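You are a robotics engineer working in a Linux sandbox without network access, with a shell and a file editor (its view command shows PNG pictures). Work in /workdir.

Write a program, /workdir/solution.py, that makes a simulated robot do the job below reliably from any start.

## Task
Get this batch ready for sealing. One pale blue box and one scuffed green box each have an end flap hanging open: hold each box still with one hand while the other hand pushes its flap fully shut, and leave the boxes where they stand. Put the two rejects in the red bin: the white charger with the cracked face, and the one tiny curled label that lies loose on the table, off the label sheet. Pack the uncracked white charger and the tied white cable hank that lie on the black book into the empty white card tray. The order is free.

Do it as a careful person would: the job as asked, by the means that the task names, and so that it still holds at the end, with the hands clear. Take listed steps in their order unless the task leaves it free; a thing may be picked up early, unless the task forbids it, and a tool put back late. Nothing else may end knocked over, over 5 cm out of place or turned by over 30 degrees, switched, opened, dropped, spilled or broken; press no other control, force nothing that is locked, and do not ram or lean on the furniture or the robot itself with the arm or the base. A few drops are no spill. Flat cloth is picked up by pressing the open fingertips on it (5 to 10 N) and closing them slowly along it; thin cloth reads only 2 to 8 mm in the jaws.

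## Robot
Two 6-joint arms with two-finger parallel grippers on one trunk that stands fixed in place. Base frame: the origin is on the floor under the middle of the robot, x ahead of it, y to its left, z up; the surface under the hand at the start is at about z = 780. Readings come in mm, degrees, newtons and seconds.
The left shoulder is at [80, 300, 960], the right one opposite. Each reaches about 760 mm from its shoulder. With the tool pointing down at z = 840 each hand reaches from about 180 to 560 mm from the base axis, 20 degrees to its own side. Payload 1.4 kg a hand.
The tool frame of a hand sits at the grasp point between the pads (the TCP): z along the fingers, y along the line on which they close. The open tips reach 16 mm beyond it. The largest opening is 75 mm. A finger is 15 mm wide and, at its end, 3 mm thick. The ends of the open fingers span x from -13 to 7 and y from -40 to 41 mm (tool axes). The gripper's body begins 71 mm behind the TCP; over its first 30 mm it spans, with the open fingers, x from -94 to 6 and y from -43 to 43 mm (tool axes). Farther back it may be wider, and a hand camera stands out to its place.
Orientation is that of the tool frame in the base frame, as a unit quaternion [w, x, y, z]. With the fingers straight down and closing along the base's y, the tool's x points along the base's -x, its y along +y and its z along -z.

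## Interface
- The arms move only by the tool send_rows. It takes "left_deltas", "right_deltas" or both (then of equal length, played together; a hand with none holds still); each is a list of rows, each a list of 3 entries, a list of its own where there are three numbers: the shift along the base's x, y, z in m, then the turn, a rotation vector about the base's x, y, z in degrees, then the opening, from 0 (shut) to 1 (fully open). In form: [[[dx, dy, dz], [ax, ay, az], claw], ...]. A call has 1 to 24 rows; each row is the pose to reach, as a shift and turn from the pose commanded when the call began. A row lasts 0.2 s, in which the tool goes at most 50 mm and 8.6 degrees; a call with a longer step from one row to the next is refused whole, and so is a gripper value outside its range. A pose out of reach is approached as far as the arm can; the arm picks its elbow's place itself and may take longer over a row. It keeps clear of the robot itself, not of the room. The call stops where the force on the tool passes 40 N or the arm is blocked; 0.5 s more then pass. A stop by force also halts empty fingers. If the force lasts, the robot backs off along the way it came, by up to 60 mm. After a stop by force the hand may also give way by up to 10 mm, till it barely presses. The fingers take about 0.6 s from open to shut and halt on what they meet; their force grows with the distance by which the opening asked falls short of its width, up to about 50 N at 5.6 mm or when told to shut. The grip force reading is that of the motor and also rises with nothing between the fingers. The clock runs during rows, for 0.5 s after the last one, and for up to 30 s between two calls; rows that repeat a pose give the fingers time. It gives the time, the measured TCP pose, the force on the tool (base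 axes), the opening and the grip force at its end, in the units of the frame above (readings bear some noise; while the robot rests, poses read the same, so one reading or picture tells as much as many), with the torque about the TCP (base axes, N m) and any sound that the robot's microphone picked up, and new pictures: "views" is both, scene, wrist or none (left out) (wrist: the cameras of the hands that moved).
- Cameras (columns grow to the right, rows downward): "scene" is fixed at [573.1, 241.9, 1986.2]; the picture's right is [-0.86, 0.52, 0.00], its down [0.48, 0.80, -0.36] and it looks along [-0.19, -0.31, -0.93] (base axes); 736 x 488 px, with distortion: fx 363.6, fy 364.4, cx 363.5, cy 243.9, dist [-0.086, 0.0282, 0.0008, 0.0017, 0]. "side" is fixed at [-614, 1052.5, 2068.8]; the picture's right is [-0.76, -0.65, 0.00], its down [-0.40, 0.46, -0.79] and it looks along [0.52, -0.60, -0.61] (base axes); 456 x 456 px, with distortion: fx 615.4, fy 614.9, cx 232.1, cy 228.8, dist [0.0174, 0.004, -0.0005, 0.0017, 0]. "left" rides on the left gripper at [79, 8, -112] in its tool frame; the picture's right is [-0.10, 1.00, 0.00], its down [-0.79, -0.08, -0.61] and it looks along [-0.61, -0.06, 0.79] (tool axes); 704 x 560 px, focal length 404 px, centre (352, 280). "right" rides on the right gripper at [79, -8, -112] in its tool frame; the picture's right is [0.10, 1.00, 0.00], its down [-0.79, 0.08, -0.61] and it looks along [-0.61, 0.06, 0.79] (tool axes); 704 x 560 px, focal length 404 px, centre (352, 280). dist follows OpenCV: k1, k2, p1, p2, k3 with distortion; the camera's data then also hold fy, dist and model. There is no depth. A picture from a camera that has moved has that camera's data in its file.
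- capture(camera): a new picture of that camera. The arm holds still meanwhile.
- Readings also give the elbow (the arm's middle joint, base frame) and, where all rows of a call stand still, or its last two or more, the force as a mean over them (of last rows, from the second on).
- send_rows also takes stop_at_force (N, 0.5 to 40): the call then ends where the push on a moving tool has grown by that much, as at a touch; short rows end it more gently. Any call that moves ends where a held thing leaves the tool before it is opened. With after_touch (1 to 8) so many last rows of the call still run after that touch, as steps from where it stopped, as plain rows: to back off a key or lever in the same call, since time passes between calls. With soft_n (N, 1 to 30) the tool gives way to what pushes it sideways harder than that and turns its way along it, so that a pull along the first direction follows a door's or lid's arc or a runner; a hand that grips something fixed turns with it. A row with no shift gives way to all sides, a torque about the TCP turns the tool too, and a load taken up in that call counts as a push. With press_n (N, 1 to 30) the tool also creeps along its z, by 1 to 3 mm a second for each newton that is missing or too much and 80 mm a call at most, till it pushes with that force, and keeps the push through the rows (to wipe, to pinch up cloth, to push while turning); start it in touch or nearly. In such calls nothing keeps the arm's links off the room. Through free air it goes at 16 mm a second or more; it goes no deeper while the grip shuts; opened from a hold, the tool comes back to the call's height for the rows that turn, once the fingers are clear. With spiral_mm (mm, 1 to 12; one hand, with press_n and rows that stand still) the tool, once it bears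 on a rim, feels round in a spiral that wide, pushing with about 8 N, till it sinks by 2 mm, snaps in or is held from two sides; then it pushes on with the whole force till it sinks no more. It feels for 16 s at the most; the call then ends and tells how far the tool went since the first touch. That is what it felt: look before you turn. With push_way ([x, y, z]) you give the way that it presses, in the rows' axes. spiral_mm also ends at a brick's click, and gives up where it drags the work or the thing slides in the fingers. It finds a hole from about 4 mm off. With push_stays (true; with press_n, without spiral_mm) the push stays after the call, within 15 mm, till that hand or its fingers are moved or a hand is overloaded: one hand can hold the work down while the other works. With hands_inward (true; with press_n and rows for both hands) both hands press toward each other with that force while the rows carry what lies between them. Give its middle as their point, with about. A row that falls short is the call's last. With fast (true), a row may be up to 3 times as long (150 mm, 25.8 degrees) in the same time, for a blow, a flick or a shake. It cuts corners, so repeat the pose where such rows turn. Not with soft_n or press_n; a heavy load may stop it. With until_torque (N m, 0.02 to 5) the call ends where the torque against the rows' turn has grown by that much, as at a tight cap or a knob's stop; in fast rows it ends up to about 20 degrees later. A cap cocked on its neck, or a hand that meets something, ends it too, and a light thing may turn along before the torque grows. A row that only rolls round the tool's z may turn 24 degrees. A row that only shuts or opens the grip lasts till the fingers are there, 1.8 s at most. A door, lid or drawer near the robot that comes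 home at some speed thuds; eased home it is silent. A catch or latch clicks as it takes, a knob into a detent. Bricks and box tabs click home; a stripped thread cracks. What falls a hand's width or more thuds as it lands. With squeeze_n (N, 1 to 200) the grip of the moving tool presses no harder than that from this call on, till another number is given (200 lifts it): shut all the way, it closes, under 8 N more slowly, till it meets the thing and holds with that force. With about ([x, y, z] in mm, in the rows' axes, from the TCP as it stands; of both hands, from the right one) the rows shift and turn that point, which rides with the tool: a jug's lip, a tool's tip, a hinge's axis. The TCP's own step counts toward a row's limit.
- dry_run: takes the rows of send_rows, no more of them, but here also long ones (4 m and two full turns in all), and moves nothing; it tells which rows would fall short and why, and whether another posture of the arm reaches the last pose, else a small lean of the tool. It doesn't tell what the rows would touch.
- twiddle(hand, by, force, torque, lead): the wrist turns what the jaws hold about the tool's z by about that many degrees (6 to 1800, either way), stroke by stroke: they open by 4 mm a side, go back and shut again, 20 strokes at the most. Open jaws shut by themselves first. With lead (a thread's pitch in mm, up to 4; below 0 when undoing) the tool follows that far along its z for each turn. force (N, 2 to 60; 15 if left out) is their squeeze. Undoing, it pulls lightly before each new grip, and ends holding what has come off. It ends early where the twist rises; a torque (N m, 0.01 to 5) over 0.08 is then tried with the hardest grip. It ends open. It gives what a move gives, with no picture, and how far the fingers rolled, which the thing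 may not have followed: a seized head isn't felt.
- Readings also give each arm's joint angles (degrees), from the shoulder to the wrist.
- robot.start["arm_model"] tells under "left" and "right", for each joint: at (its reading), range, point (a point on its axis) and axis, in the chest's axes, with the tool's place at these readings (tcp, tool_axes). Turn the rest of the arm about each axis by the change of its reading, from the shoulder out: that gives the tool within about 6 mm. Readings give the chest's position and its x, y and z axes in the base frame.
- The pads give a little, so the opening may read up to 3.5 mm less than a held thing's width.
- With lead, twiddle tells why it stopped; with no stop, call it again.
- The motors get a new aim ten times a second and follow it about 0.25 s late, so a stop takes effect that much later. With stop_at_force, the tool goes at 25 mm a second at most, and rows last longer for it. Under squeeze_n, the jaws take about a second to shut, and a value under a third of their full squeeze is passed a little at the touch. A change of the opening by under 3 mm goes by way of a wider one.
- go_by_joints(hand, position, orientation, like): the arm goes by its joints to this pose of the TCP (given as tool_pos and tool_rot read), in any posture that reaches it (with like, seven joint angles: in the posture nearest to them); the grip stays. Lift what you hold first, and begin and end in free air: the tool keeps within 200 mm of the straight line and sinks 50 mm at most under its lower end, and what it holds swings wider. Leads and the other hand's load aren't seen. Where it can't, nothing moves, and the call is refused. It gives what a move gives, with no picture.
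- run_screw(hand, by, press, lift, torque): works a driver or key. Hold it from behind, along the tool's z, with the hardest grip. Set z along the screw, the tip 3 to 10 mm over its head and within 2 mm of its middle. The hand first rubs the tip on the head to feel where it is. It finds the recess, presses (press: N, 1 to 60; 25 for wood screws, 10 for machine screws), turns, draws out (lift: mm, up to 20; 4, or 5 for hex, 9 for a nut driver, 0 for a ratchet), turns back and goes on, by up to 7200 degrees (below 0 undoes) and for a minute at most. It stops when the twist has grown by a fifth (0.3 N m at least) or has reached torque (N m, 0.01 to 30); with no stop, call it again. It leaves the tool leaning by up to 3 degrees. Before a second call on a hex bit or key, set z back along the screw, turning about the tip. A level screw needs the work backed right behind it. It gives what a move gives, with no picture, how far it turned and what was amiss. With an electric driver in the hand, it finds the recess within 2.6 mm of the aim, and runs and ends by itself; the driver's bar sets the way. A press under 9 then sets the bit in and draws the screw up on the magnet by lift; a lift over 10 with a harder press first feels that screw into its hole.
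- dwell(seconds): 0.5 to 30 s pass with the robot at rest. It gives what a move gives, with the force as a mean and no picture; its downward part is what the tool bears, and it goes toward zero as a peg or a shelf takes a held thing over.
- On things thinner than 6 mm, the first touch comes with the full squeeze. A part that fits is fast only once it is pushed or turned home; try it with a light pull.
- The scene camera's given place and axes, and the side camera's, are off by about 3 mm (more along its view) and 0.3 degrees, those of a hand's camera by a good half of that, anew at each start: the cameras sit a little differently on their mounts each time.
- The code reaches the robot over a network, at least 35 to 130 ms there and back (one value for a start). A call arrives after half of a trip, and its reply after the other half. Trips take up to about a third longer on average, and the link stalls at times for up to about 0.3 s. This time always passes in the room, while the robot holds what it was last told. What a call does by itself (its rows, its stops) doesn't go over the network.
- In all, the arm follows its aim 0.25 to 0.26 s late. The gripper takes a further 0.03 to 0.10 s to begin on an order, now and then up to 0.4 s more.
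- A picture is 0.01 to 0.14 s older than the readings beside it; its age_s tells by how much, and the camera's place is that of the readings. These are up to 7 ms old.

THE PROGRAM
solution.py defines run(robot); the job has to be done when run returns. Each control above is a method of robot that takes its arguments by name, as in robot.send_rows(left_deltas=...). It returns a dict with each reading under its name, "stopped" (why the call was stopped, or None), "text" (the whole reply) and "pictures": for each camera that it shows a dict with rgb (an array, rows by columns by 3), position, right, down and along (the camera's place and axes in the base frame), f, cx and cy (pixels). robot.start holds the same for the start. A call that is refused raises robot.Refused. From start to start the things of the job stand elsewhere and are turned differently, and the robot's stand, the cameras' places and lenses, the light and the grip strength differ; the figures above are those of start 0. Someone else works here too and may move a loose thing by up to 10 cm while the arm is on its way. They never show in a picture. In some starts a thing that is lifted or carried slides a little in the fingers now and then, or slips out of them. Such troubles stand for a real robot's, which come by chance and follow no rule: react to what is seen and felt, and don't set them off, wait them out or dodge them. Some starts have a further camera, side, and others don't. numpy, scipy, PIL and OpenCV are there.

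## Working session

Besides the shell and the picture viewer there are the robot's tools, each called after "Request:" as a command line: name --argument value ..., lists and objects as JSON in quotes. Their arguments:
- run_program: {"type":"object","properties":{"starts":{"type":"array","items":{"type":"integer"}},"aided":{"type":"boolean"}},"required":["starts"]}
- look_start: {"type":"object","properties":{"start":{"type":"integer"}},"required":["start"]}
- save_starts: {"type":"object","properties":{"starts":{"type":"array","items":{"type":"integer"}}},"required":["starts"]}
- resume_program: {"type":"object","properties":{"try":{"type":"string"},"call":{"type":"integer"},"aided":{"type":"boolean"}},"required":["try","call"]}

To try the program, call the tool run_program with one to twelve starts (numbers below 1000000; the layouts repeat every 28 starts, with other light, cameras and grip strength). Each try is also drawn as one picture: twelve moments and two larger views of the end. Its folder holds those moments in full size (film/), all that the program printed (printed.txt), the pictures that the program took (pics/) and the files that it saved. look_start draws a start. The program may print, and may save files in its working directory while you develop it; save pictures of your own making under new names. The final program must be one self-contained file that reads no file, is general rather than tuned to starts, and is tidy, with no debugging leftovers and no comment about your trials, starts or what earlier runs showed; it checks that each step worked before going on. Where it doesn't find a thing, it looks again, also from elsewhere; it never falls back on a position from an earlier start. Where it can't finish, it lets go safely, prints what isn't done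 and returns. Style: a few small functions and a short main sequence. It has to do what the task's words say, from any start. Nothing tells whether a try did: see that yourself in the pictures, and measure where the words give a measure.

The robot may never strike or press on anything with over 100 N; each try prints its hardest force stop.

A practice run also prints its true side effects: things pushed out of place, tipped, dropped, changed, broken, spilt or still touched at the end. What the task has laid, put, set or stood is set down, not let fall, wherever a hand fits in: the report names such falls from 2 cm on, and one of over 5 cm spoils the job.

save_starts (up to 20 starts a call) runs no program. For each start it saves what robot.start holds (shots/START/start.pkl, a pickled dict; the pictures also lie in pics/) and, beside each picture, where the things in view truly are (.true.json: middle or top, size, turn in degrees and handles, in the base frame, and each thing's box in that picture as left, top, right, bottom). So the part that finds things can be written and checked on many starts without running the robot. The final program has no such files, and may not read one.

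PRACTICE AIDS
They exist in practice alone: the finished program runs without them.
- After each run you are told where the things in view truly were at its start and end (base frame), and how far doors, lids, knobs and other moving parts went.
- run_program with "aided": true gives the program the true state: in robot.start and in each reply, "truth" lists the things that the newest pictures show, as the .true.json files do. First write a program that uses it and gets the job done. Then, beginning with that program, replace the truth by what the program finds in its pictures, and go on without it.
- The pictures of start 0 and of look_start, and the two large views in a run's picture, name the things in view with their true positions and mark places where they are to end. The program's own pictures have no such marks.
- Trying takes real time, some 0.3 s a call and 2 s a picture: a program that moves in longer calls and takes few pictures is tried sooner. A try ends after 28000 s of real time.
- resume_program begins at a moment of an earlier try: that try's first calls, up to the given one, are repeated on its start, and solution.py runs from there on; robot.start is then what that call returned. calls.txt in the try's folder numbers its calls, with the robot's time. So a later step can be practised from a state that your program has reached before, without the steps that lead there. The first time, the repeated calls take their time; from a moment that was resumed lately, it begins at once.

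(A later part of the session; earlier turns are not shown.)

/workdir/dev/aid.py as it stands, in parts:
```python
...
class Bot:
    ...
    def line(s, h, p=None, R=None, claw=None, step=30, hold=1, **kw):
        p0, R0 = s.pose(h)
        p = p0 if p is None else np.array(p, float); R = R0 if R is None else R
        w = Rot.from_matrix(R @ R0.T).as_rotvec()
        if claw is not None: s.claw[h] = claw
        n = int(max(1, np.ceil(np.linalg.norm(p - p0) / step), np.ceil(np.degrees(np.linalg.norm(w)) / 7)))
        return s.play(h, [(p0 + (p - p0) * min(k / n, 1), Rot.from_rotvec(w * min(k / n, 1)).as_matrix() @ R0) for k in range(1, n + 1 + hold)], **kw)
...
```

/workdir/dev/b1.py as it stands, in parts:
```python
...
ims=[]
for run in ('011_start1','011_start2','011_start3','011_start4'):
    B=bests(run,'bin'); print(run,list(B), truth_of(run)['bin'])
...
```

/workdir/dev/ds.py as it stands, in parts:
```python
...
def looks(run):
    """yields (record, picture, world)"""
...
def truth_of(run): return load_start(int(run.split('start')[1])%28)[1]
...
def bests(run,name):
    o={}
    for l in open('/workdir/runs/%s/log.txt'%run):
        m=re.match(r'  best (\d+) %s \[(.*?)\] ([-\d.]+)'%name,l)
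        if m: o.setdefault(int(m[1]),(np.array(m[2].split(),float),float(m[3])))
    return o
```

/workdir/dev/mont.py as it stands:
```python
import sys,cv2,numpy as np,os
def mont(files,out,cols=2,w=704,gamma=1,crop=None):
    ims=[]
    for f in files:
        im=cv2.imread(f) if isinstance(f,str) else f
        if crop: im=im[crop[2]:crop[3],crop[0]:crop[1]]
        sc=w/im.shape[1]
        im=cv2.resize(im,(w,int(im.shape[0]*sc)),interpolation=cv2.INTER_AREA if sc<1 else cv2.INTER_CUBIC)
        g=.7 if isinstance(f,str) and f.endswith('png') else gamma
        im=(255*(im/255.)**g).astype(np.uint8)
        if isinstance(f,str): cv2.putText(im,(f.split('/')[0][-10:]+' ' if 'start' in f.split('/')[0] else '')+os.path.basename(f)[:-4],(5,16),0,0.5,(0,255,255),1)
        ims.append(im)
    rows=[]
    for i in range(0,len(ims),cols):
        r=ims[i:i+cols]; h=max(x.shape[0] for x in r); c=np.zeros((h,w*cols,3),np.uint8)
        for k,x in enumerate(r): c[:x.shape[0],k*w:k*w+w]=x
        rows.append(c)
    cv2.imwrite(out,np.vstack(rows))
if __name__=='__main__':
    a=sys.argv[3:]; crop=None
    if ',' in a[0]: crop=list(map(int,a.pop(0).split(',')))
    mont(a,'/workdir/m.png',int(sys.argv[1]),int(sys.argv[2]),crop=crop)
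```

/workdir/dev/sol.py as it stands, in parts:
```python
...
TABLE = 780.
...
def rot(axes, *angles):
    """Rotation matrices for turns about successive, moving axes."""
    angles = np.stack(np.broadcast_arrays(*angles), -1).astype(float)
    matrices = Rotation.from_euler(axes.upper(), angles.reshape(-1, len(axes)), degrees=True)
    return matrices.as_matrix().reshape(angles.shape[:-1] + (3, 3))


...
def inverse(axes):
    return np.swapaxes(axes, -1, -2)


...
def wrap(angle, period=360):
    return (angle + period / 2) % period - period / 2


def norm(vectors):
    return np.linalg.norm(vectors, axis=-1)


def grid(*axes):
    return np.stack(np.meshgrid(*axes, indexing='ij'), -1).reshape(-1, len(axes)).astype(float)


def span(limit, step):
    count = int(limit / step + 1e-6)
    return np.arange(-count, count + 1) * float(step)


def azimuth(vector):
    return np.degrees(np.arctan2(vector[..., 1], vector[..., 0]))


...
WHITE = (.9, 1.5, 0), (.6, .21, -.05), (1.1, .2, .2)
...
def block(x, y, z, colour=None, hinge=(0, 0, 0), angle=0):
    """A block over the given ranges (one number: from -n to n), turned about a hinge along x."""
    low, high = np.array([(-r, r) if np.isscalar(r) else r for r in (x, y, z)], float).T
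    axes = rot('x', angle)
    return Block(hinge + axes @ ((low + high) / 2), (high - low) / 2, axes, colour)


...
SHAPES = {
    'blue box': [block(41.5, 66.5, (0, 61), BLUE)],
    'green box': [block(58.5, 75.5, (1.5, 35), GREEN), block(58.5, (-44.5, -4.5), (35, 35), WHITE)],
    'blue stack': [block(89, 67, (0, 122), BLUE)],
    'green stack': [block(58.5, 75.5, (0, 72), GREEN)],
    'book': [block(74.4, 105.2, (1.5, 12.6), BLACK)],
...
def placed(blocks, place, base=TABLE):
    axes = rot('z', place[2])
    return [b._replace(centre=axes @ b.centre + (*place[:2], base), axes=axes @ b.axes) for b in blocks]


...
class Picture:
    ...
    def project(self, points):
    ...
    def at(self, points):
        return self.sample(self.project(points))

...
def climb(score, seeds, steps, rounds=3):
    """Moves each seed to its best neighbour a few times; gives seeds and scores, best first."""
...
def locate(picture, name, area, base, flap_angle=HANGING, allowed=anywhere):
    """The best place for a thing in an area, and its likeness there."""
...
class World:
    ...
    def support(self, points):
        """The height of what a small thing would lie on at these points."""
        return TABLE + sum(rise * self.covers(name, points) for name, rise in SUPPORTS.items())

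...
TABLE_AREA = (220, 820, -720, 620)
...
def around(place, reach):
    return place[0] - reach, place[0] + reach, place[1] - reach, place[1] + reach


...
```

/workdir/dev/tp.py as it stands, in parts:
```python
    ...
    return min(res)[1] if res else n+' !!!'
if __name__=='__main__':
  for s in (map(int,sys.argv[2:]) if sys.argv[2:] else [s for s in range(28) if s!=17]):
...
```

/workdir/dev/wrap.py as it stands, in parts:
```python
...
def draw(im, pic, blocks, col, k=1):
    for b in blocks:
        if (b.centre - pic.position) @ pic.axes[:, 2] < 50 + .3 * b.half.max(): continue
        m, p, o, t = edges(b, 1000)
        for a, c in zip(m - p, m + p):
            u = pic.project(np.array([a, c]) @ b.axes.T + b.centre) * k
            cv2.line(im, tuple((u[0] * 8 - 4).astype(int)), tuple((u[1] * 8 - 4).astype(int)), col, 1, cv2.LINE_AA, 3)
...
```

View /workdir/m.png

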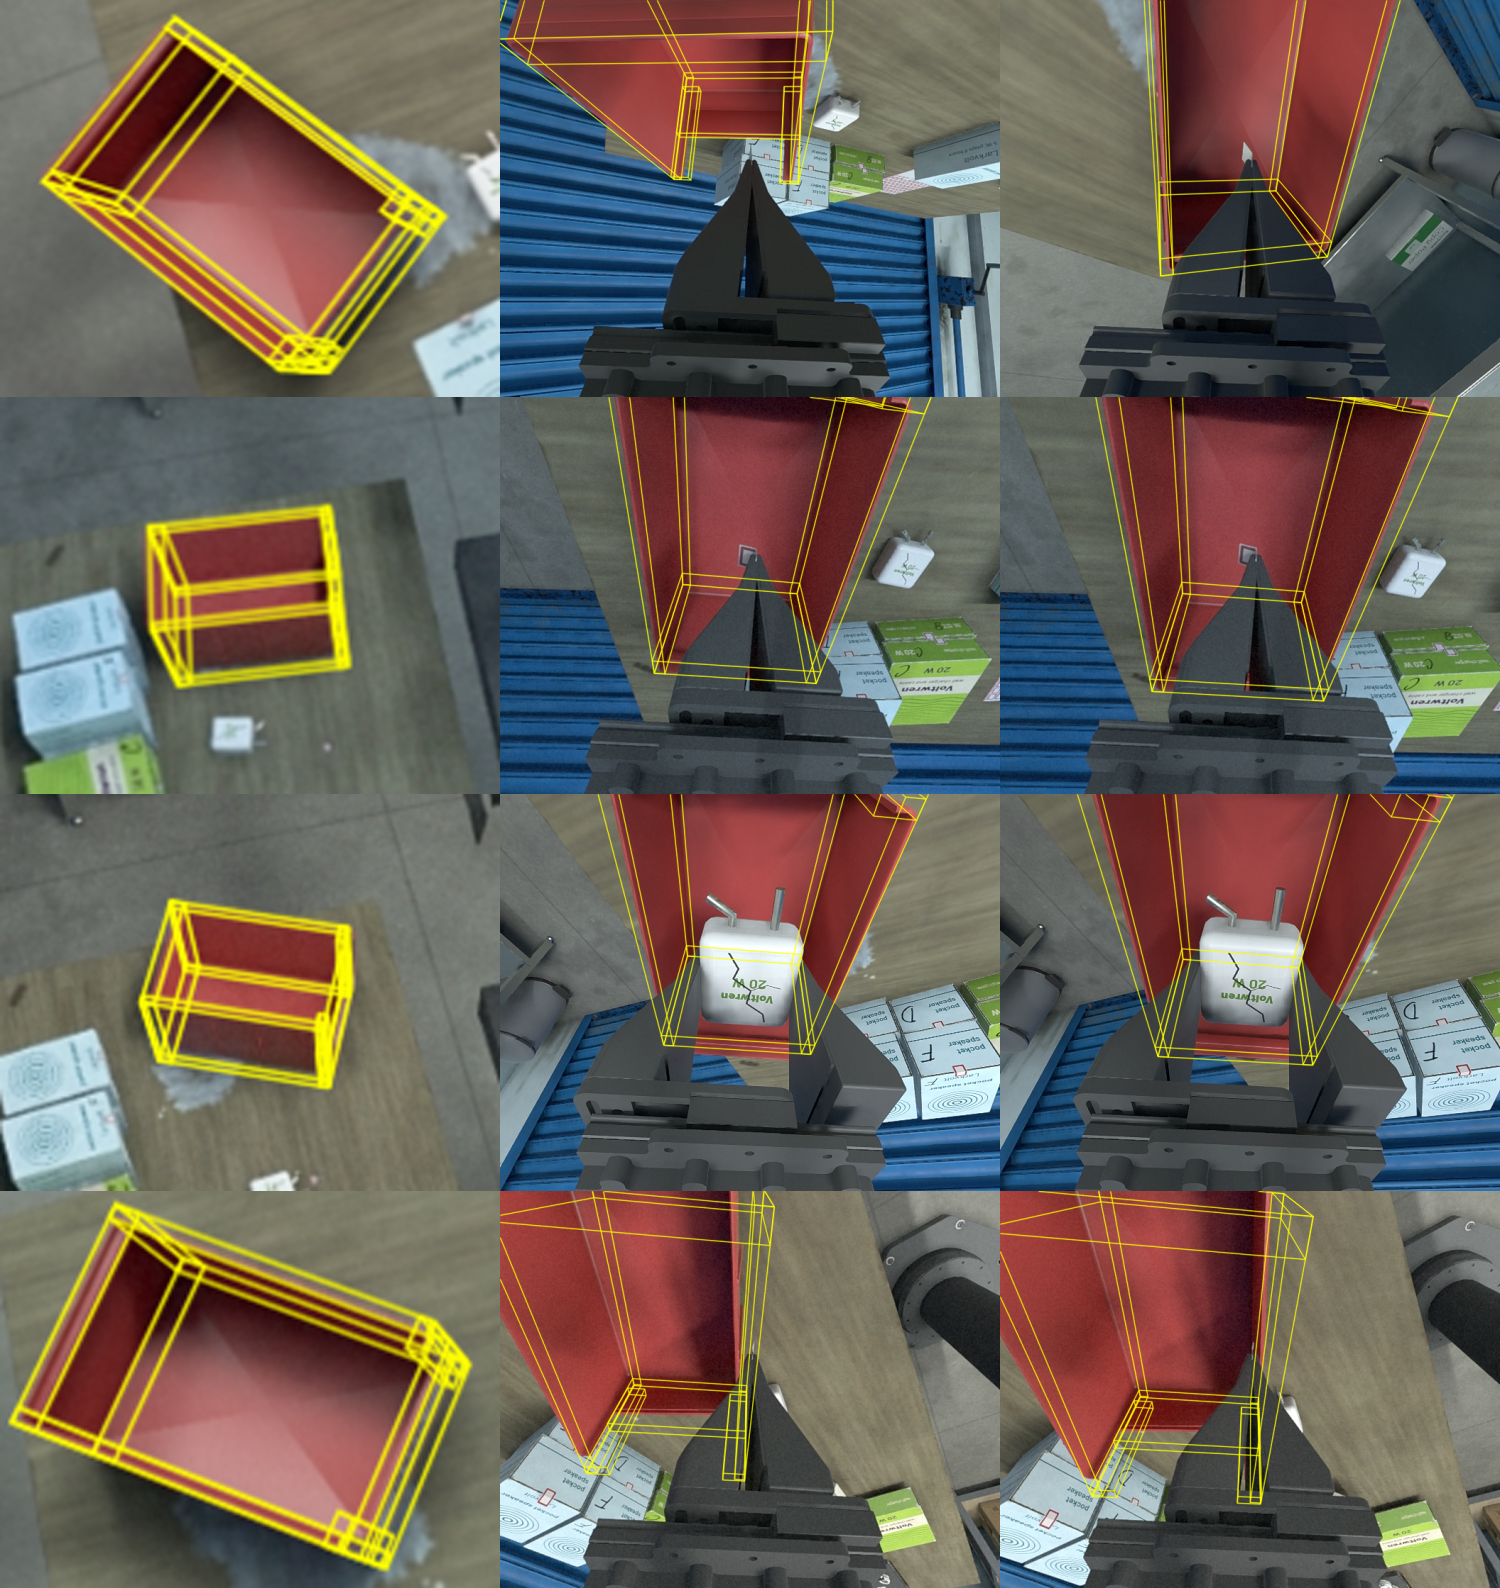

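```bash
cd /workdir/runs; grep -h "\['" 011_start*/log.txt 010_start0/log.txt | grep -v "\['heard: thud'\]" | cut -c1-420 | head -30; cat 011_start1/printed.txt | head -20
```

```text
   143 258.6 r 12 [ 401.1 -483.9  971.5] err [ 74.1 247.5 -81.8] 31.0 F [11.5  2.2  1. ] w 45.1  ['right hand out of reach, approached as far as the arm can: row 1 (row 1: joint 4 at its end (1 is at the shoulder); short by 13.0 mm and 0.0 degrees)']
   237 399.0 r 2 [ 544.4 -111.4  864.4] err [ -3.2 -11.9  26.3] 0.7 F [-2.  -0.9  0.5] w 24.2  ['right hand out of reach, approached as far as the arm can: row 7 (row 7: the arm would meet the other arm; short by 8.0 mm and 0.0 degrees)']
   238 399.8 r 1 [ 544.4 -111.4  864.4] err [ -2.4 -10.4  26.2] 0.9 F [-0.5  0.   2.3] w 24.2  ['right hand out of reach, approached as far as the arm can: row 1 (row 1: the arm would meet the other arm; short by 27.0 mm and 1.0 degrees)']
   239 400.6 r 1 [ 544.4 -111.4  864.4] err [ -2.5 -10.4  26.2] 0.8 F [ 0.2 -0.6  2.4] w 24.2  ['right hand out of reach, approached as far as the arm can: row 1 (row 1: the arm would meet the other arm; short by 29.0 mm and 1.0 degrees)']
   240 401.4 r 1 [ 544.4 -111.4  864.4] err [ -2.5 -10.4  26.1] 0.8 F [ 0.  -0.4  1.6] w 24.2  ['right hand out of reach, approached as far as the arm can: row 1 (row 1: the arm would meet the other arm; short by 28.0 mm and 1.0 degrees)']
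   241 402.2 r 1 [ 544.4 -111.4  864.4] err [ -2.6 -10.4  26. ] 0.8 F [-0.9 -1.   1.4] w 24.2  ['right hand out of reach, approached as far as the arm can: row 1 (row 1: the arm would meet the other arm; short by 28.0 mm and 1.0 degrees)']
   242 403.1 r 1 [ 544.4 -111.4  864.4] err [ -2.6 -10.3  25.9] 0.8 F [-0.3 -0.8  1.4] w 24.2  ['right hand out of reach, approached as far as the arm can: row 1 (row 1: the arm would meet the other arm; short by 29.0 mm and 1.0 degrees)']
   243 403.9 r 1 [ 544.4 -111.4  864.4] err [ -2.6 -10.3  25.8] 0.8 F [0.4 0.1 1.5] w 24.2  ['right hand out of reach, approached as far as the arm can: row 1 (row 1: the arm would meet the other arm; short by 28.0 mm and 1.0 degrees)']
   244 404.7 r 1 [ 544.4 -111.4  864.4] err [ -2.7 -10.3  25.8] 0.8 F [-0.4 -1.4  2.1] w 24.2  ['right hand out of reach, approached as far as the arm can: row 1 (row 1: the arm would meet the other arm; short by 28.0 mm and 1.0 degrees)']
   245 405.4 r 1 [ 544.4 -111.4  864.4] err [ -2.7 -10.3  25.7] 0.8 F [-0.9 -0.5  1. ] w 24.2  ['right hand out of reach, approached as far as the arm can: row 1 (row 1: the arm would meet the other arm; short by 27.0 mm and 1.0 degrees)']
   261 426.4 l 1 [ 325.7 -128.6  872.4] err [ 31.3   3.6 -14.3] 0.9 F [ 1.2 -2.2 -2.1] w 0.0  ['left hand out of reach, approached as far as the arm can: row 8 (row 8: the arm would meet the other arm; short by 8.0 mm and 0.0 degrees)']
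   269 433.7 l 1 [ 357.6 -122.5  900. ] err [-0.  -0.1 -2.7] 0.0 F [ 0.1 -0.7 -2.1] w 0.0  ['left hand out of reach, approached as far as the arm can: row 1 (row 1: the arm would meet the other arm; short by 3.0 mm and 0.0 degrees)']
    58 118.3 r 1 [ 437.5 -592.   959.6] err [ -1.    0.7 -22.4] 0.4 F [-3.   1.8 -2.6] w 16.1  ['right hand out of reach, approached as far as the arm can: row 4 (row 4: joint 4 at its end (1 is at the shoulder); short by 4.0 mm and 0.0 degrees)']
    59 119.1 r 1 [ 437.5 -592.   959.6] err [ -0.9  -0.1 -19.9] 0.6 F [-6.9  4.7 -3.6] w 16.1  ['right hand out of reach, approached as far as the arm can: row 1 (row 1: joint 4 at its end (1 is at the shoulder); short by 21.0 mm and 1.0 degrees)']
    60 120.0 r 1 [ 437.5 -592.   959.6] err [ -0.4   0.1 -19.4] 0.7 F [ 1.2 -0.9 -1.2] w 16.1  ['right hand out of reach, approached as far as the arm can: row 1 (row 1: joint 4 at its end (1 is at the shoulder); short by 17.0 mm and 1.0 degrees)']
    61 120.9 r 1 [ 437.5 -592.   959.6] err [ -2.2   2.4 -19.8] 0.7 F [ 0.4 -0.8 -0.9] w 16.1  ['right hand out of reach, approached as far as the arm can: row 1 (row 1: joint 4 at its end (1 is at the shoulder); short by 16.0 mm and 1.0 degrees)']
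    62 121.7 r 1 [ 437.5 -592.   959.6] err [ -3.7   2.9 -19.2] 0.5 F [ 1.4 -1.5 -0.7] w 16.1  ['right hand out of reach, approached as far as the arm can: row 1 (row 1: joint 4 at its end (1 is at the shoulder); short by 17.0 mm and 1.0 degrees)']
    63 122.5 r 1 [ 437.5 -592.   959.6] err [ -4.4   3.3 -18.5] 0.3 F [-0.4 -0.3 -1.7] w 16.1  ['right hand out of reach, approached as far as the arm can: row 1 (row 1: joint 4 at its end (1 is at the shoulder); short by 19.0 mm and 1.0 degrees)']
    64 123.4 r 1 [ 437.5 -592.   959.6] err [ -4.    2.4 -13.3] 1.1 F [ 5.6 -3.2  1. ] w 16.1  ['right hand out of reach, approached as far as the arm can: row 1 (row 1: joint 4 at its end (1 is at the shoulder); short by 19.0 mm and 0.0 degrees)']
    65 124.2 r 1 [ 437.5 -592.   959.6] err [ -4.5   2.9 -13.5] 1.0 F [ 1.  -0.1 -0.2] w 16.1  ['right hand out of reach, approached as far as the arm can: row 1 (row 1: joint 4 at its end (1 is at the shoulder); short by 13.0 mm and 1.0 degrees)']
    66 125.1 r 1 [ 437.5 -592.   959.6] err [ -4.4   2.9 -13.4] 1.0 F [ 0.7 -0.7 -1.3] w 16.1  ['right hand out of reach, approached as far as the arm can: row 1 (row 1: joint 4 at its end (1 is at the shoulder); short by 13.0 mm and 1.0 degrees)']
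    68 126.5 r 1 [ 421.5 -581.3  966.5] err [ 4.8 -3.2 -5.9] 0.7 F [ 6.6 -2.9  2. ] w 16.1  ['right hand out of reach, approached as far as the arm can: row 3 (row 3: joint 4 at its end (1 is at the shoulder); short by 8.0 mm and 0.0 degrees)']
Not done: cracked charger (the fingers met something over the cracked charger).
Not done: hank (the left hand has no way there).
```

```bash
cd /workdir/dev; cat > b2.py <<'E'
from ds import *
WALLS=[block(x,(-115,110),(0,125)) for x in ((-74,-70),(70,74))]+[block(74,(104,114),(0,125)),block(72,(-114,-110),(0,65)),block(72,(-114,110),(0,4))]+[block(x,(-117,-112),(0,125)) for x in ((-74,-58),(58,74))]
def fit(picture,area,known=None):
    xs,ys=np.arange(area[0]-300,area[1]+300,4),np.arange(area[2]-300,area[3]+300,4)
    points=grid(xs,ys,[TABLE+60])
    red=np.nan_to_num(np.clip((picture.at(points)[:,2]-.3)*8,-1,1)).astype(np.float32)
    C=np.array([grid(*[(-1,1)]*3)*b.half+b.centre for b in WALLS])
    sheet=red.reshape(len(xs),len(ys)); tot=np.maximum(red,0).sum()
    def score(places):
        P=C@inverse(rot('z',places[:,2]))[:,None]+np.c_[places[:,:2],np.full(len(places),TABLE)][:,None,None]-picture.position
        Q=picture.position[:2]+P[...,:2]*(TABLE+60-picture.position[2])/np.minimum(P[...,2:],-5)
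        Q=((Q-(xs[0],ys[0]))[...,::-1]*4).astype(np.int32,order='C'); out=[]
        for q in Q:
            m=np.zeros(sheet.shape,np.uint8)
            for w in q: cv2.fillConvexPoly(m,cv2.convexHull(w),1,shift=4)
            out.append(sheet[m>0].sum())
        return np.array(out)/tot
    mid=np.median(points[red>0],0)
    seeds=grid(span(50,50),span(50,50),span(170,20))+(*mid[:2],0)
    seeds=seeds[np.argsort(-score(seeds))]
    for step,count in((16,12),(8,6),(4,3),(2,2)):
        seeds,scores=climb(score,seeds[:count],np.array([1,1,.5])*step)
    s=seeds[0]; fl=s+(0,0,180)
    fs=np.array([fl])
    for step in (8,4,2): fs,fsc=climb(score,fs,np.array([1,1,.5])*step)
    return s,scores[0],fsc[0],score(known[None])[0],sheet
if __name__=='__main__':
  ims=[]
  for run in ('011_start1','011_start2','011_start3','011_start4'):
    B=bests(run,'bin'); T=truth_of(run)['bin']; print(run,T)
    sv=[l['n'] for l,g in looks(run) if l['cam']=='right'][3]
    for l,get in looks(run):
        if l['n'] in B or l['n']==sv:
            p,W=get(); t=time.time()
            s,sc,fsc,ks,sheet=fit(p,TABLE_AREA if l['cam']=='scene' else around(T,120),T); e=s-T; e[2]=wrap(e[2])
            print('  ',l['n'],l['cam'],e,'%.3f flip %.3f truth %.3f  %.1fs'%(sc,fsc,ks,time.time()-t))
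            ims.append(cv2.cvtColor(((sheet+1)*127).astype(np.uint8),cv2.COLOR_GRAY2BGR))
  mont(ims,'/workdir/m.png',7,200)
E
python3 b2.py
```

```text
011_start1 [ 548. -615.  123.]
   6 scene [-4. -7. -1.] 0.953 flip 0.927 truth 0.884  0.2s
   31 right [ 0. -2.  0.] 0.968 flip 0.858 truth 0.953  0.1s
   51 right [ 2. -2. -1.] 0.897 flip 0.715 truth 0.876  0.1s
   54 right [2. 0. 1.] 0.990 flip 0.987 truth 0.986  0.1s
   57 right [10.  4.  0.] 0.994 flip 0.988 truth 0.970  0.1s
011_start2 [ 451. -412.  -94.]
   5 scene [ 5. -2.  1.] 0.968 flip 0.941 truth 0.941  0.2s
   26 right [6. 2. 0.] 0.976 flip 0.830 truth 0.956  0.1s
   45 right [0. 0. 1.] 0.965 flip 0.962 truth 0.960  0.1s
   47 right [-16.   0.   2.] 0.960 flip 0.961 truth 0.958  0.1s
   84 right [4. 0. 2.] 0.955 flip 0.845 truth 0.928  0.1s
   88 right [10.  0.  2.] 0.961 flip 0.768 truth 0.953  0.1s
011_start3 [ 447. -506. -114.]
   5 scene [-7.  0. -1.] 0.958 flip 0.921 truth 0.915  0.2s
   30 right [-2.  4. -1.] 0.975 flip 0.826 truth 0.951  0.1s
   145 right [16. -4.  0.] 0.968 flip 0.753 truth 0.839  0.1s
   148 right [-2.  4.  2.] 0.961 flip 0.752 truth 0.959  0.1s
011_start4 [ 502. -577.  144.]
   6 scene [ 4. -1.  0.] 0.955 flip 0.932 truth 0.908  0.2s
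   30 right [ -8. -42.   6.] 0.970 flip 0.878 truth 0.653  0.1s
   51 right [ -6. -30.   3.] 0.974 flip 0.929 truth 0.781  0.1s
   54 right [ -6. -28.   3.] 0.975 flip 0.894 truth 0.807  0.1s
   91 right [ -4. -24.   4.] 0.992 flip 0.990 truth 0.703  0.1s
   93 right [-18. -46.   4.] 0.991 flip 0.982 truth 0.655  0.1s
```

```bash
cd /workdir/dev; cat > h1.py <<'E'
from ds import *
import sol
def strand(a,b,z=(1,15),w=2):
    a,b=np.array(a,float),np.array(b,float)
    return placed([block(norm(b-a)/2,w,z,WHITE)],(*(a+b)/2,azimuth(b-a)),0)[0]
def loops(line,**k): return [strand(a*s,b*s,**k) for s in grid((-1,1),(-1,1)) for a,b in zip(line,line[1:])]
L=np.array([(5.8,5),(9.7,23),(7,35),(1.5,43)])
models={'old':SHAPES['hank'],'new':loops(L),'new3':loops(np.array([(6,6),(9.7,25),(2.5,42)])),'newz':loops(L,z=(2,14))}
ims=[]
for run in ('010_start0','011_start1','011_start2','011_start3','011_start4'):
    try: B=bests(run,'hank'); LL=list(looks(run))
    except Exception as e: continue
    T=truth_of(run)['hank']; print(run,T)
    for l,get in LL:
        if l['n'] in B:
            p,W=get(); out=[]
            for k,m in models.items():
                SHAPES['hank']=m; t=time.time()
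                pl,sc=locate(p,'hank',around(B[l['n']][0],100),lambda q:W.support(q))
                e=pl-T; e[2]=wrap(e[2],180); out.append('%s %s %.2f %.1fs'%(k,e.round(),sc,time.time()-t))
                if k=='new':
                    im=p.rgb[...,::-1].copy(); im=cv2.resize(im,None,fx=2,fy=2); draw(im,p,placed(m,pl,W.support(pl[None])[0]),(255,0,255),2)
                    c=p.project(np.r_[pl[:2],800])*2; ims.append(cv2.getRectSubPix(im,(360,360),tuple(map(float,c))))
            print('  ',l['n'],' | '.join(out))
mont(ims,'/workdir/m.png',7,220)
E
python3 h1.py
```

```text
010_start0 [422. 338. -87.]
011_start1 [590. 284. -67.]
   8 old [-69.  81.   8.] 0.32 1.0s | new [56. 11. -1.] 0.28 2.3s | new3 [-36. -26.  11.] 0.30 1.5s | newz [-36. -24.   6.] 0.30 2.0s
   136 old [ 206. -240.  -16.] 0.50 0.9s | new [ 252. -265.   74.] 0.26 2.2s | new3 [ 242. -254.   75.] 0.29 1.5s | newz [ 246. -264.   75.] 0.35 2.0s
011_start2 [489. 401. -79.]
   7 old [ 6. -1.  1.] 0.51 0.9s | new [ 5. -1. -0.] 0.66 2.1s | new3 [ 4. -1.  0.] 0.66 1.6s | newz [ 5. -1. -0.] 0.69 2.1s
   139 old [ 5. -0.  3.] 0.47 0.9s | new [ 5. -1.  0.] 0.70 2.1s | new3 [ 5. -1. -0.] 0.67 1.5s | newz [ 5. -0.  0.] 0.71 2.0s
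   144 old [-5. 62. 11.] 0.42 0.9s | new [-6. 61. 12.] 0.51 2.2s | new3 [-6. 60. 12.] 0.56 1.5s | newz [-5. 61. 11.] 0.55 2.3s
   148 old [-4. 61. 11.] 0.48 1.0s | new [-5. 61. 11.] 0.62 2.3s | new3 [-6. 61. 11.] 0.61 1.7s | newz [-5. 62. 12.] 0.66 2.2s
   151 old [-5. 62. 14.] 0.45 0.9s | new [-5. 61. 11.] 0.66 2.1s | new3 [-7. 61. 12.] 0.58 1.5s | newz [-5. 61. 11.] 0.68 2.1s
   154 old [-5. 61. 14.] 0.39 0.9s | new [-5. 61. 12.] 0.54 2.2s | new3 [-7. 60. 12.] 0.51 1.6s | newz [-5. 61. 12.] 0.56 2.2s
   158 old [-5. 62. 14.] 0.46 0.9s | new [-5. 61. 12.] 0.67 2.4s | new3 [-6. 61. 11.] 0.59 1.6s | newz [-5. 61. 11.] 0.68 2.2s
   165 old [-5. 61. 14.] 0.43 0.9s | new [-5. 61. 11.] 0.53 2.2s | new3 [-5. 61. 11.] 0.50 1.7s | newz [-5. 61. 11.] 0.57 2.1s
   174 old [-15.  61.  -0.] 0.25 0.9s | new [-14.  60.  -5.] 0.20 2.4s | new3 [-19.  56. -37.] 0.22 1.7s | newz [-14.  60.  -4.] 0.20 2.3s
011_start3 [494. 355. 115.]
   7 old [-8.  2.  1.] 0.44 0.9s | new [-8.  1.  0.] 0.56 2.2s | new3 [-8.  1.  0.] 0.59 1.5s | newz [-8.  1.  0.] 0.61 2.0s
   204 old [1. 4. 0.] 0.43 0.9s | new [-3.  2.  0.] 0.56 2.0s | new3 [-4.  2.  1.] 0.58 1.5s | newz [-4.  1.  0.] 0.60 2.0s
   208 old [-7.  0. -0.] 0.30 0.8s | new [-3.  2.  0.] 0.42 2.0s | new3 [-4.  1. -0.] 0.44 1.6s | newz [-2.  2.  0.] 0.46 2.0s
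   212 old [1. 3. 0.] 0.43 0.9s | new [-4.  1. -1.] 0.59 2.1s | new3 [-4.  1.  0.] 0.59 1.6s | newz [-4.  1. -0.] 0.62 2.2s
   216 old [-3.  2. -0.] 0.32 0.9s | new [-3.  1.  1.] 0.42 2.1s | new3 [-4.  1. -0.] 0.44 1.6s | newz [-3.  1.  0.] 0.46 2.1s
   220 old [1. 3. 0.] 0.41 0.9s | new [-3.  1.  0.] 0.57 2.1s | new3 [-4.  1.  0.] 0.56 1.6s | newz [-4.  1. -0.] 0.60 2.1s
   224 old [-11.  -2.  -0.] 0.31 0.9s | new [-3.  2.  1.] 0.43 2.4s | new3 [-4.  1.  0.] 0.44 1.7s | newz [-2.  2.  1.] 0.46 2.3s
011_start4 [ 515.  207. -169.]
   8 old [ 3. -2.  0.] 0.43 1.0s | new [ 3. -1.  0.] 0.52 2.2s | new3 [ 3. -2.  0.] 0.61 1.6s | newz [ 4. -2.  0.] 0.61 2.2s
   134 old [ 2.  2. -1.] 0.39 0.9s | new [ 2.  3. -0.] 0.61 2.2s | new3 [ 2.  4. -0.] 0.61 1.5s | newz [2. 2. 0.] 0.61 2.0s
   137 old [1. 1. 0.] 0.39 0.8s | new [1. 1. 1.] 0.46 2.1s | new3 [ 2.  1. -0.] 0.59 1.7s | newz [ 2.  0. -0.] 0.56 2.0s
   143 old [-255.  370.   38.] 0.15 0.9s | new [-247.  366.   27.] 0.15 2.0s | new3 [-224.  322.    5.] 0.15 1.5s | newz [-255.  366.   42.] 0.15 2.1s
   145 old [ 2.  4. -1.] 0.49 0.9s | new [ 2.  1. -1.] 0.45 2.1s | new3 [ 1.  3. -1.] 0.51 1.5s | newz [2. 1. 1.] 0.52 2.3s
   147 old [  8.   2. -18.] 0.39 0.9s | new [-2.  4.  5.] 0.29 2.2s | new3 [-2.  2.  5.] 0.30 1.5s | newz [ 2.  4. -1.] 0.35 2.1s
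   149 old [ -87. -287.   79.] 0.40 0.9s | new [ -65. -286.   81.] 0.29 2.3s | new3 [ -75. -286.   79.] 0.29 1.6s | newz [ -63. -285.   78.] 0.32 2.1s
   151 old [ -49. -287.   79.] 0.52 0.9s | new [ -71. -287.   78.] 0.30 2.1s | new3 [ -47. -287.   80.] 0.32 1.5s | newz [ -45. -287.   80.] 0.31 2.2s
   153 old [113. 541. -46.] 0.15 0.9s | new [113. 465. -79.] 0.17 2.1s | new3 [115. 467. -79.] 0.17 1.5s | newz [113. 465. -77.] 0.17 2.1s
   156 old [4. 0. 7.] 0.34 0.9s | new [ 0. -1. -5.] 0.33 2.1s | new3 [ 2.  2. -0.] 0.35 1.5s | newz [ 2.  1. -1.] 0.38 2.1s
   159 old [ 4.  2. -5.] 0.41 0.9s | new [ 2.  1. -1.] 0.48 2.1s | new3 [ 2.  1. -0.] 0.58 1.5s | newz [ 2.  1. -0.] 0.55 2.0s
   162 old [3. 2. 2.] 0.36 0.8s | new [ 2.  2. -0.] 0.54 2.0s | new3 [2. 3. 0.] 0.55 1.5s | newz [2. 2. 0.] 0.59 1.9s
   165 old [ 4.  1. -5.] 0.42 0.9s | new [2. 2. 1.] 0.47 2.0s | new3 [ 2.  1. -0.] 0.59 1.5s | newz [ 2.  1. -0.] 0.56 2.0s
   168 old [3. 2. 1.] 0.36 0.9s | new [2. 3. 1.] 0.52 2.1s | new3 [ 2.  4. -0.] 0.58 1.5s | newz [ 2.  1. -0.] 0.57 2.1s
   172 old [ 4.  2. -5.] 0.41 0.9s | new [2. 3. 1.] 0.48 2.1s | new3 [ 2.  1. -0.] 0.58 1.5s | newz [ 2.  1. -0.] 0.56 2.1s
   175 old [2. 2. 1.] 0.36 0.9s | new [ 2.  2. -0.] 0.54 2.0s | new3 [2. 4. 0.] 0.58 1.5s | newz [ 2.  2. -0.] 0.59 2.0s
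   178 old [2. 2. 2.] 0.41 0.9s | new [ 2.  1. -0.] 0.46 2.0s | new3 [ 2.  1. -0.] 0.59 1.6s | newz [ 2.  1. -0.] 0.56 2.1s
   183 old [3. 2. 1.] 0.36 0.9s | new [ 2.  3. -0.] 0.53 2.3s | new3 [ 2.  4. -0.] 0.58 1.6s | newz [ 2.  1. -1.] 0.57 2.3s
   186 old [ 4.  2. -5.] 0.42 0.9s | new [2. 3. 0.] 0.48 2.3s | new3 [ 2.  2. -0.] 0.60 1.6s | newz [ 2.  2. -0.] 0.57 2.3s
   189 old [ 2. -3. -1.] 0.34 0.9s | new [2. 3. 0.] 0.54 2.2s | new3 [ 2.  4. -0.] 0.59 1.5s | newz [ 2.  2. -1.] 0.57 2.0s
   192 old [ 4.  2. -6.] 0.42 0.9s | new [2. 2. 1.] 0.46 2.0s | new3 [2. 2. 0.] 0.58 1.5s | newz [2. 2. 0.] 0.57 2.1s
   195 old [3. 2. 1.] 0.35 0.9s | new [ 2.  2. -1.] 0.53 2.2s | new3 [ 2.  4. -0.] 0.57 1.5s | newz [ 2.  2. -0.] 0.57 2.0s
   199 old [2. 1. 0.] 0.40 0.8s | new [1. 3. 1.] 0.45 2.2s | new3 [ 2.  1. -0.] 0.58 1.7s | newz [ 2.  1. -0.] 0.55 2.4s
   202 old [ 2.  2. -1.] 0.39 0.9s | new [ 2.  2. -0.] 0.61 2.1s | new3 [ 2.  3. -0.] 0.61 1.6s | newz [ 2.  2. -0.] 0.64 2.2s
   205 old [2. 2. 1.] 0.43 0.9s | new [2. 3. 1.] 0.48 2.1s | new3 [ 2.  1. -0.] 0.58 1.6s | newz [2. 2. 1.] 0.56 2.1s
   210 old [ 2.  2. -1.] 0.39 0.9s | new [ 2.  3. -0.] 0.59 2.2s | new3 [ 2.  3. -0.] 0.61 1.6s | newz [ 2.  2. -0.] 0.64 2.2s
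   213 old [2. 2. 0.] 0.41 0.9s | new [2. 2. 0.] 0.46 2.2s | new3 [ 2.  2. -0.] 0.59 1.6s | newz [2. 2. 0.] 0.57 2.1s
   216 old [ 2.  2. -1.] 0.40 0.9s | new [ 2.  3. -0.] 0.62 2.0s | new3 [ 2.  3. -0.] 0.60 1.6s | newz [ 2.  2. -0.] 0.63 2.0s
   219 old [ 4.  2. -6.] 0.42 1.0s | new [2. 3. 1.] 0.46 2.1s | new3 [ 2.  2. -0.] 0.58 1.5s | newz [2. 2. 0.] 0.56 2.2s
   222 old [3. 2. 1.] 0.35 0.9s | new [ 2.  2. -1.] 0.53 2.3s | new3 [ 2.  4. -0.] 0.60 1.7s | newz [2. 2. 0.] 0.57 2.3s
   225 old [ 4.  2. -5.] 0.44 0.9s | new [2. 3. 1.] 0.47 2.1s | new3 [ 2.  2. -0.] 0.58 1.6s | newz [ 2.  1. -0.] 0.56 2.1s
   228 old [ 3. -3. -1.] 0.36 0.9s | new [ 2.  3. -1.] 0.54 2.2s | new3 [ 2.  4. -0.] 0.60 1.7s | newz [ 2.  2. -1.] 0.58 2.2s
   231 old [ 4.  2. -5.] 0.42 0.9s | new [2. 3. 1.] 0.48 2.1s | new3 [2. 1. 0.] 0.59 1.6s | newz [ 2.  1. -0.] 0.55 2.3s
```

View /workdir/m.png

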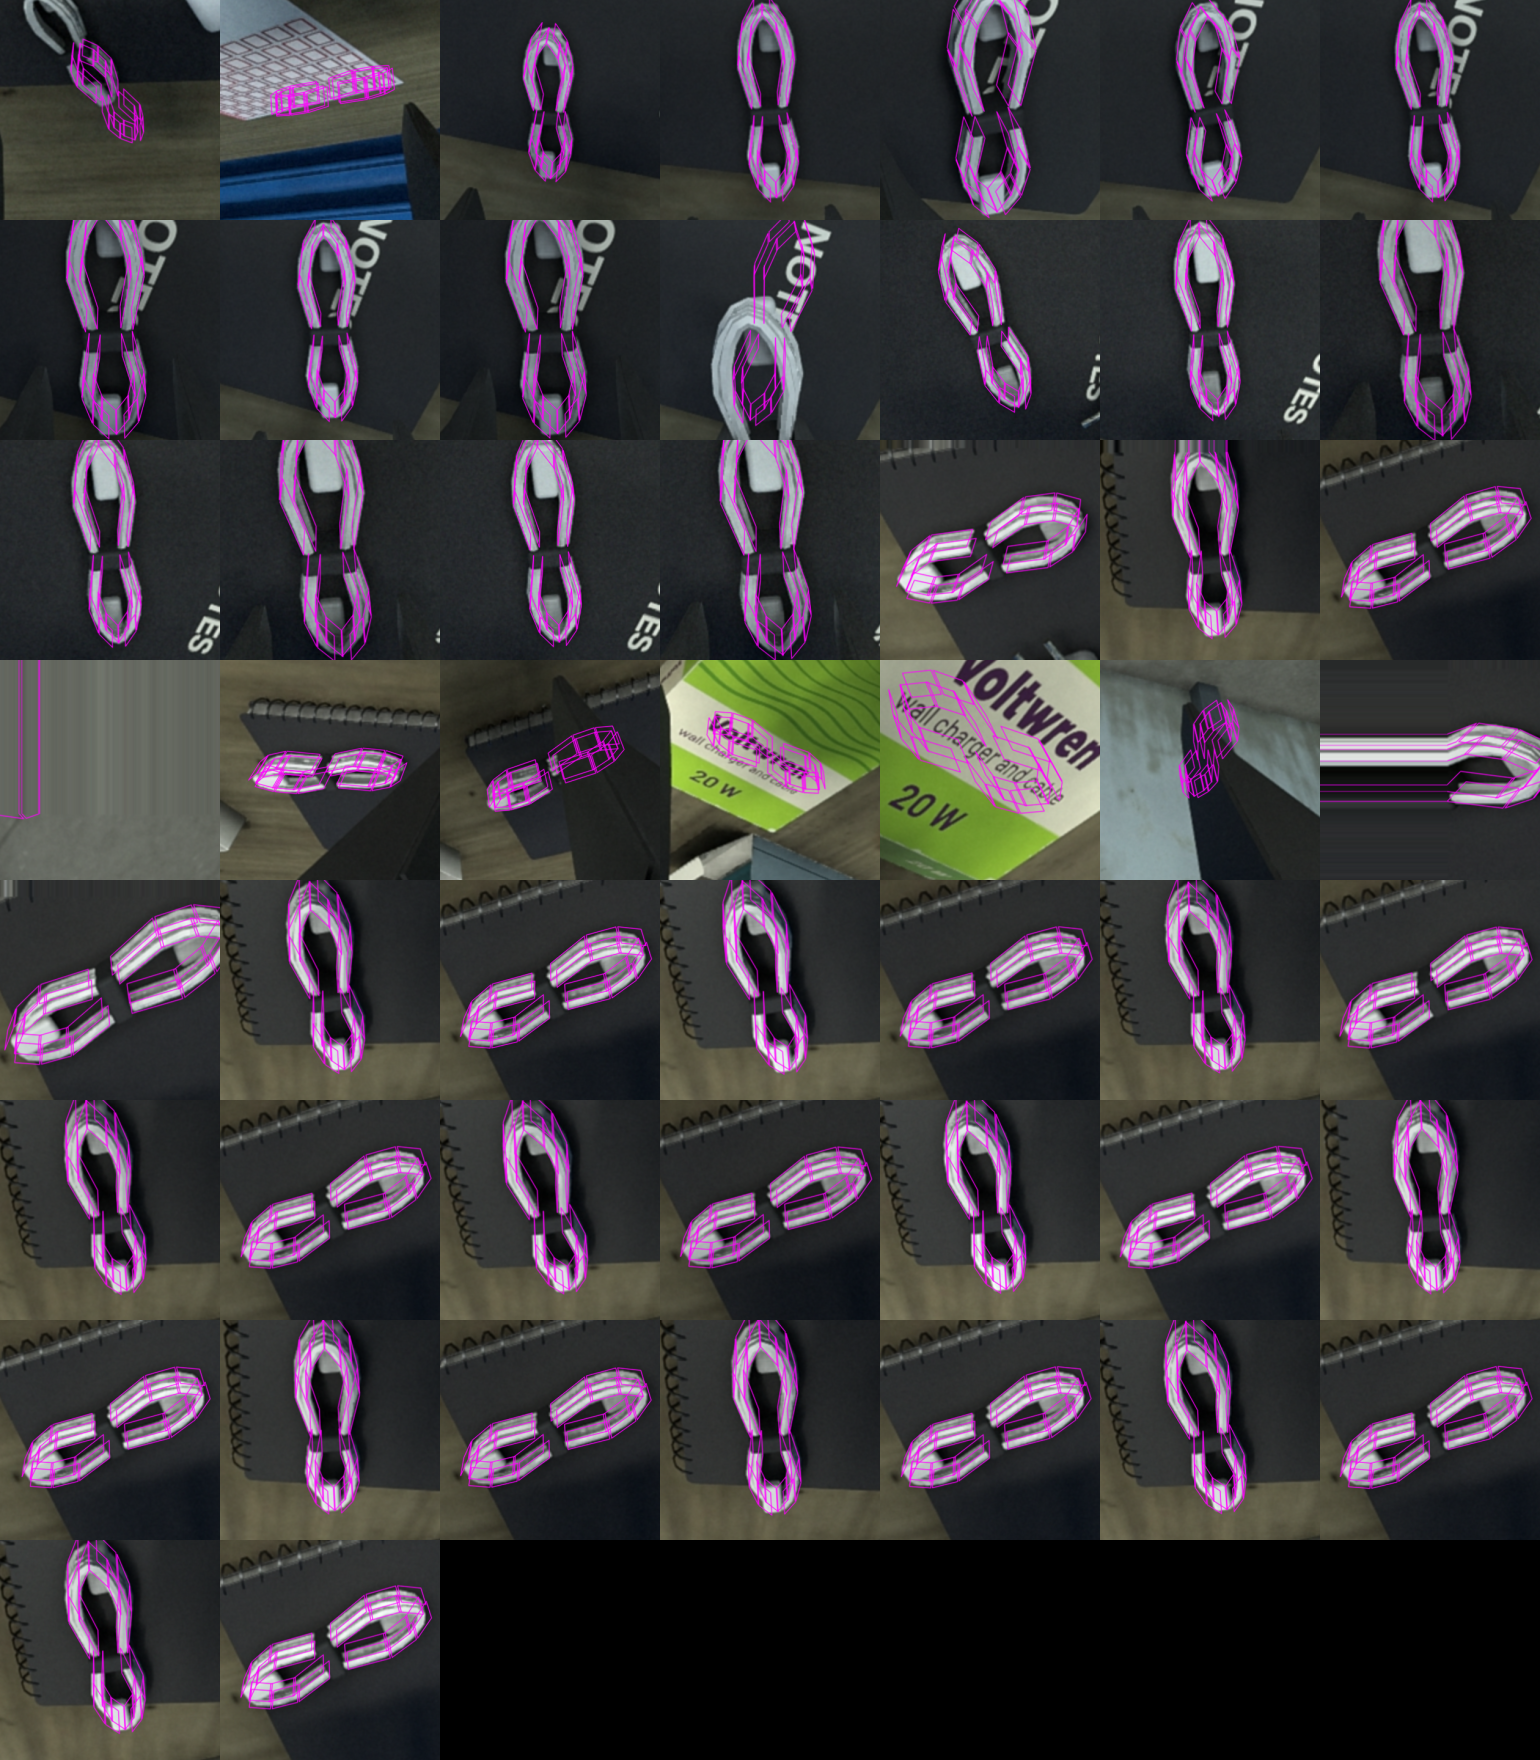

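```bash
cd /workdir; python3 dev/mont.py 4 440 runs/011_start2/v{058,060,100,102,135,137,187,189,196,208,213,221,231,240,245,254}.jpg
```

```text
(no output)
```

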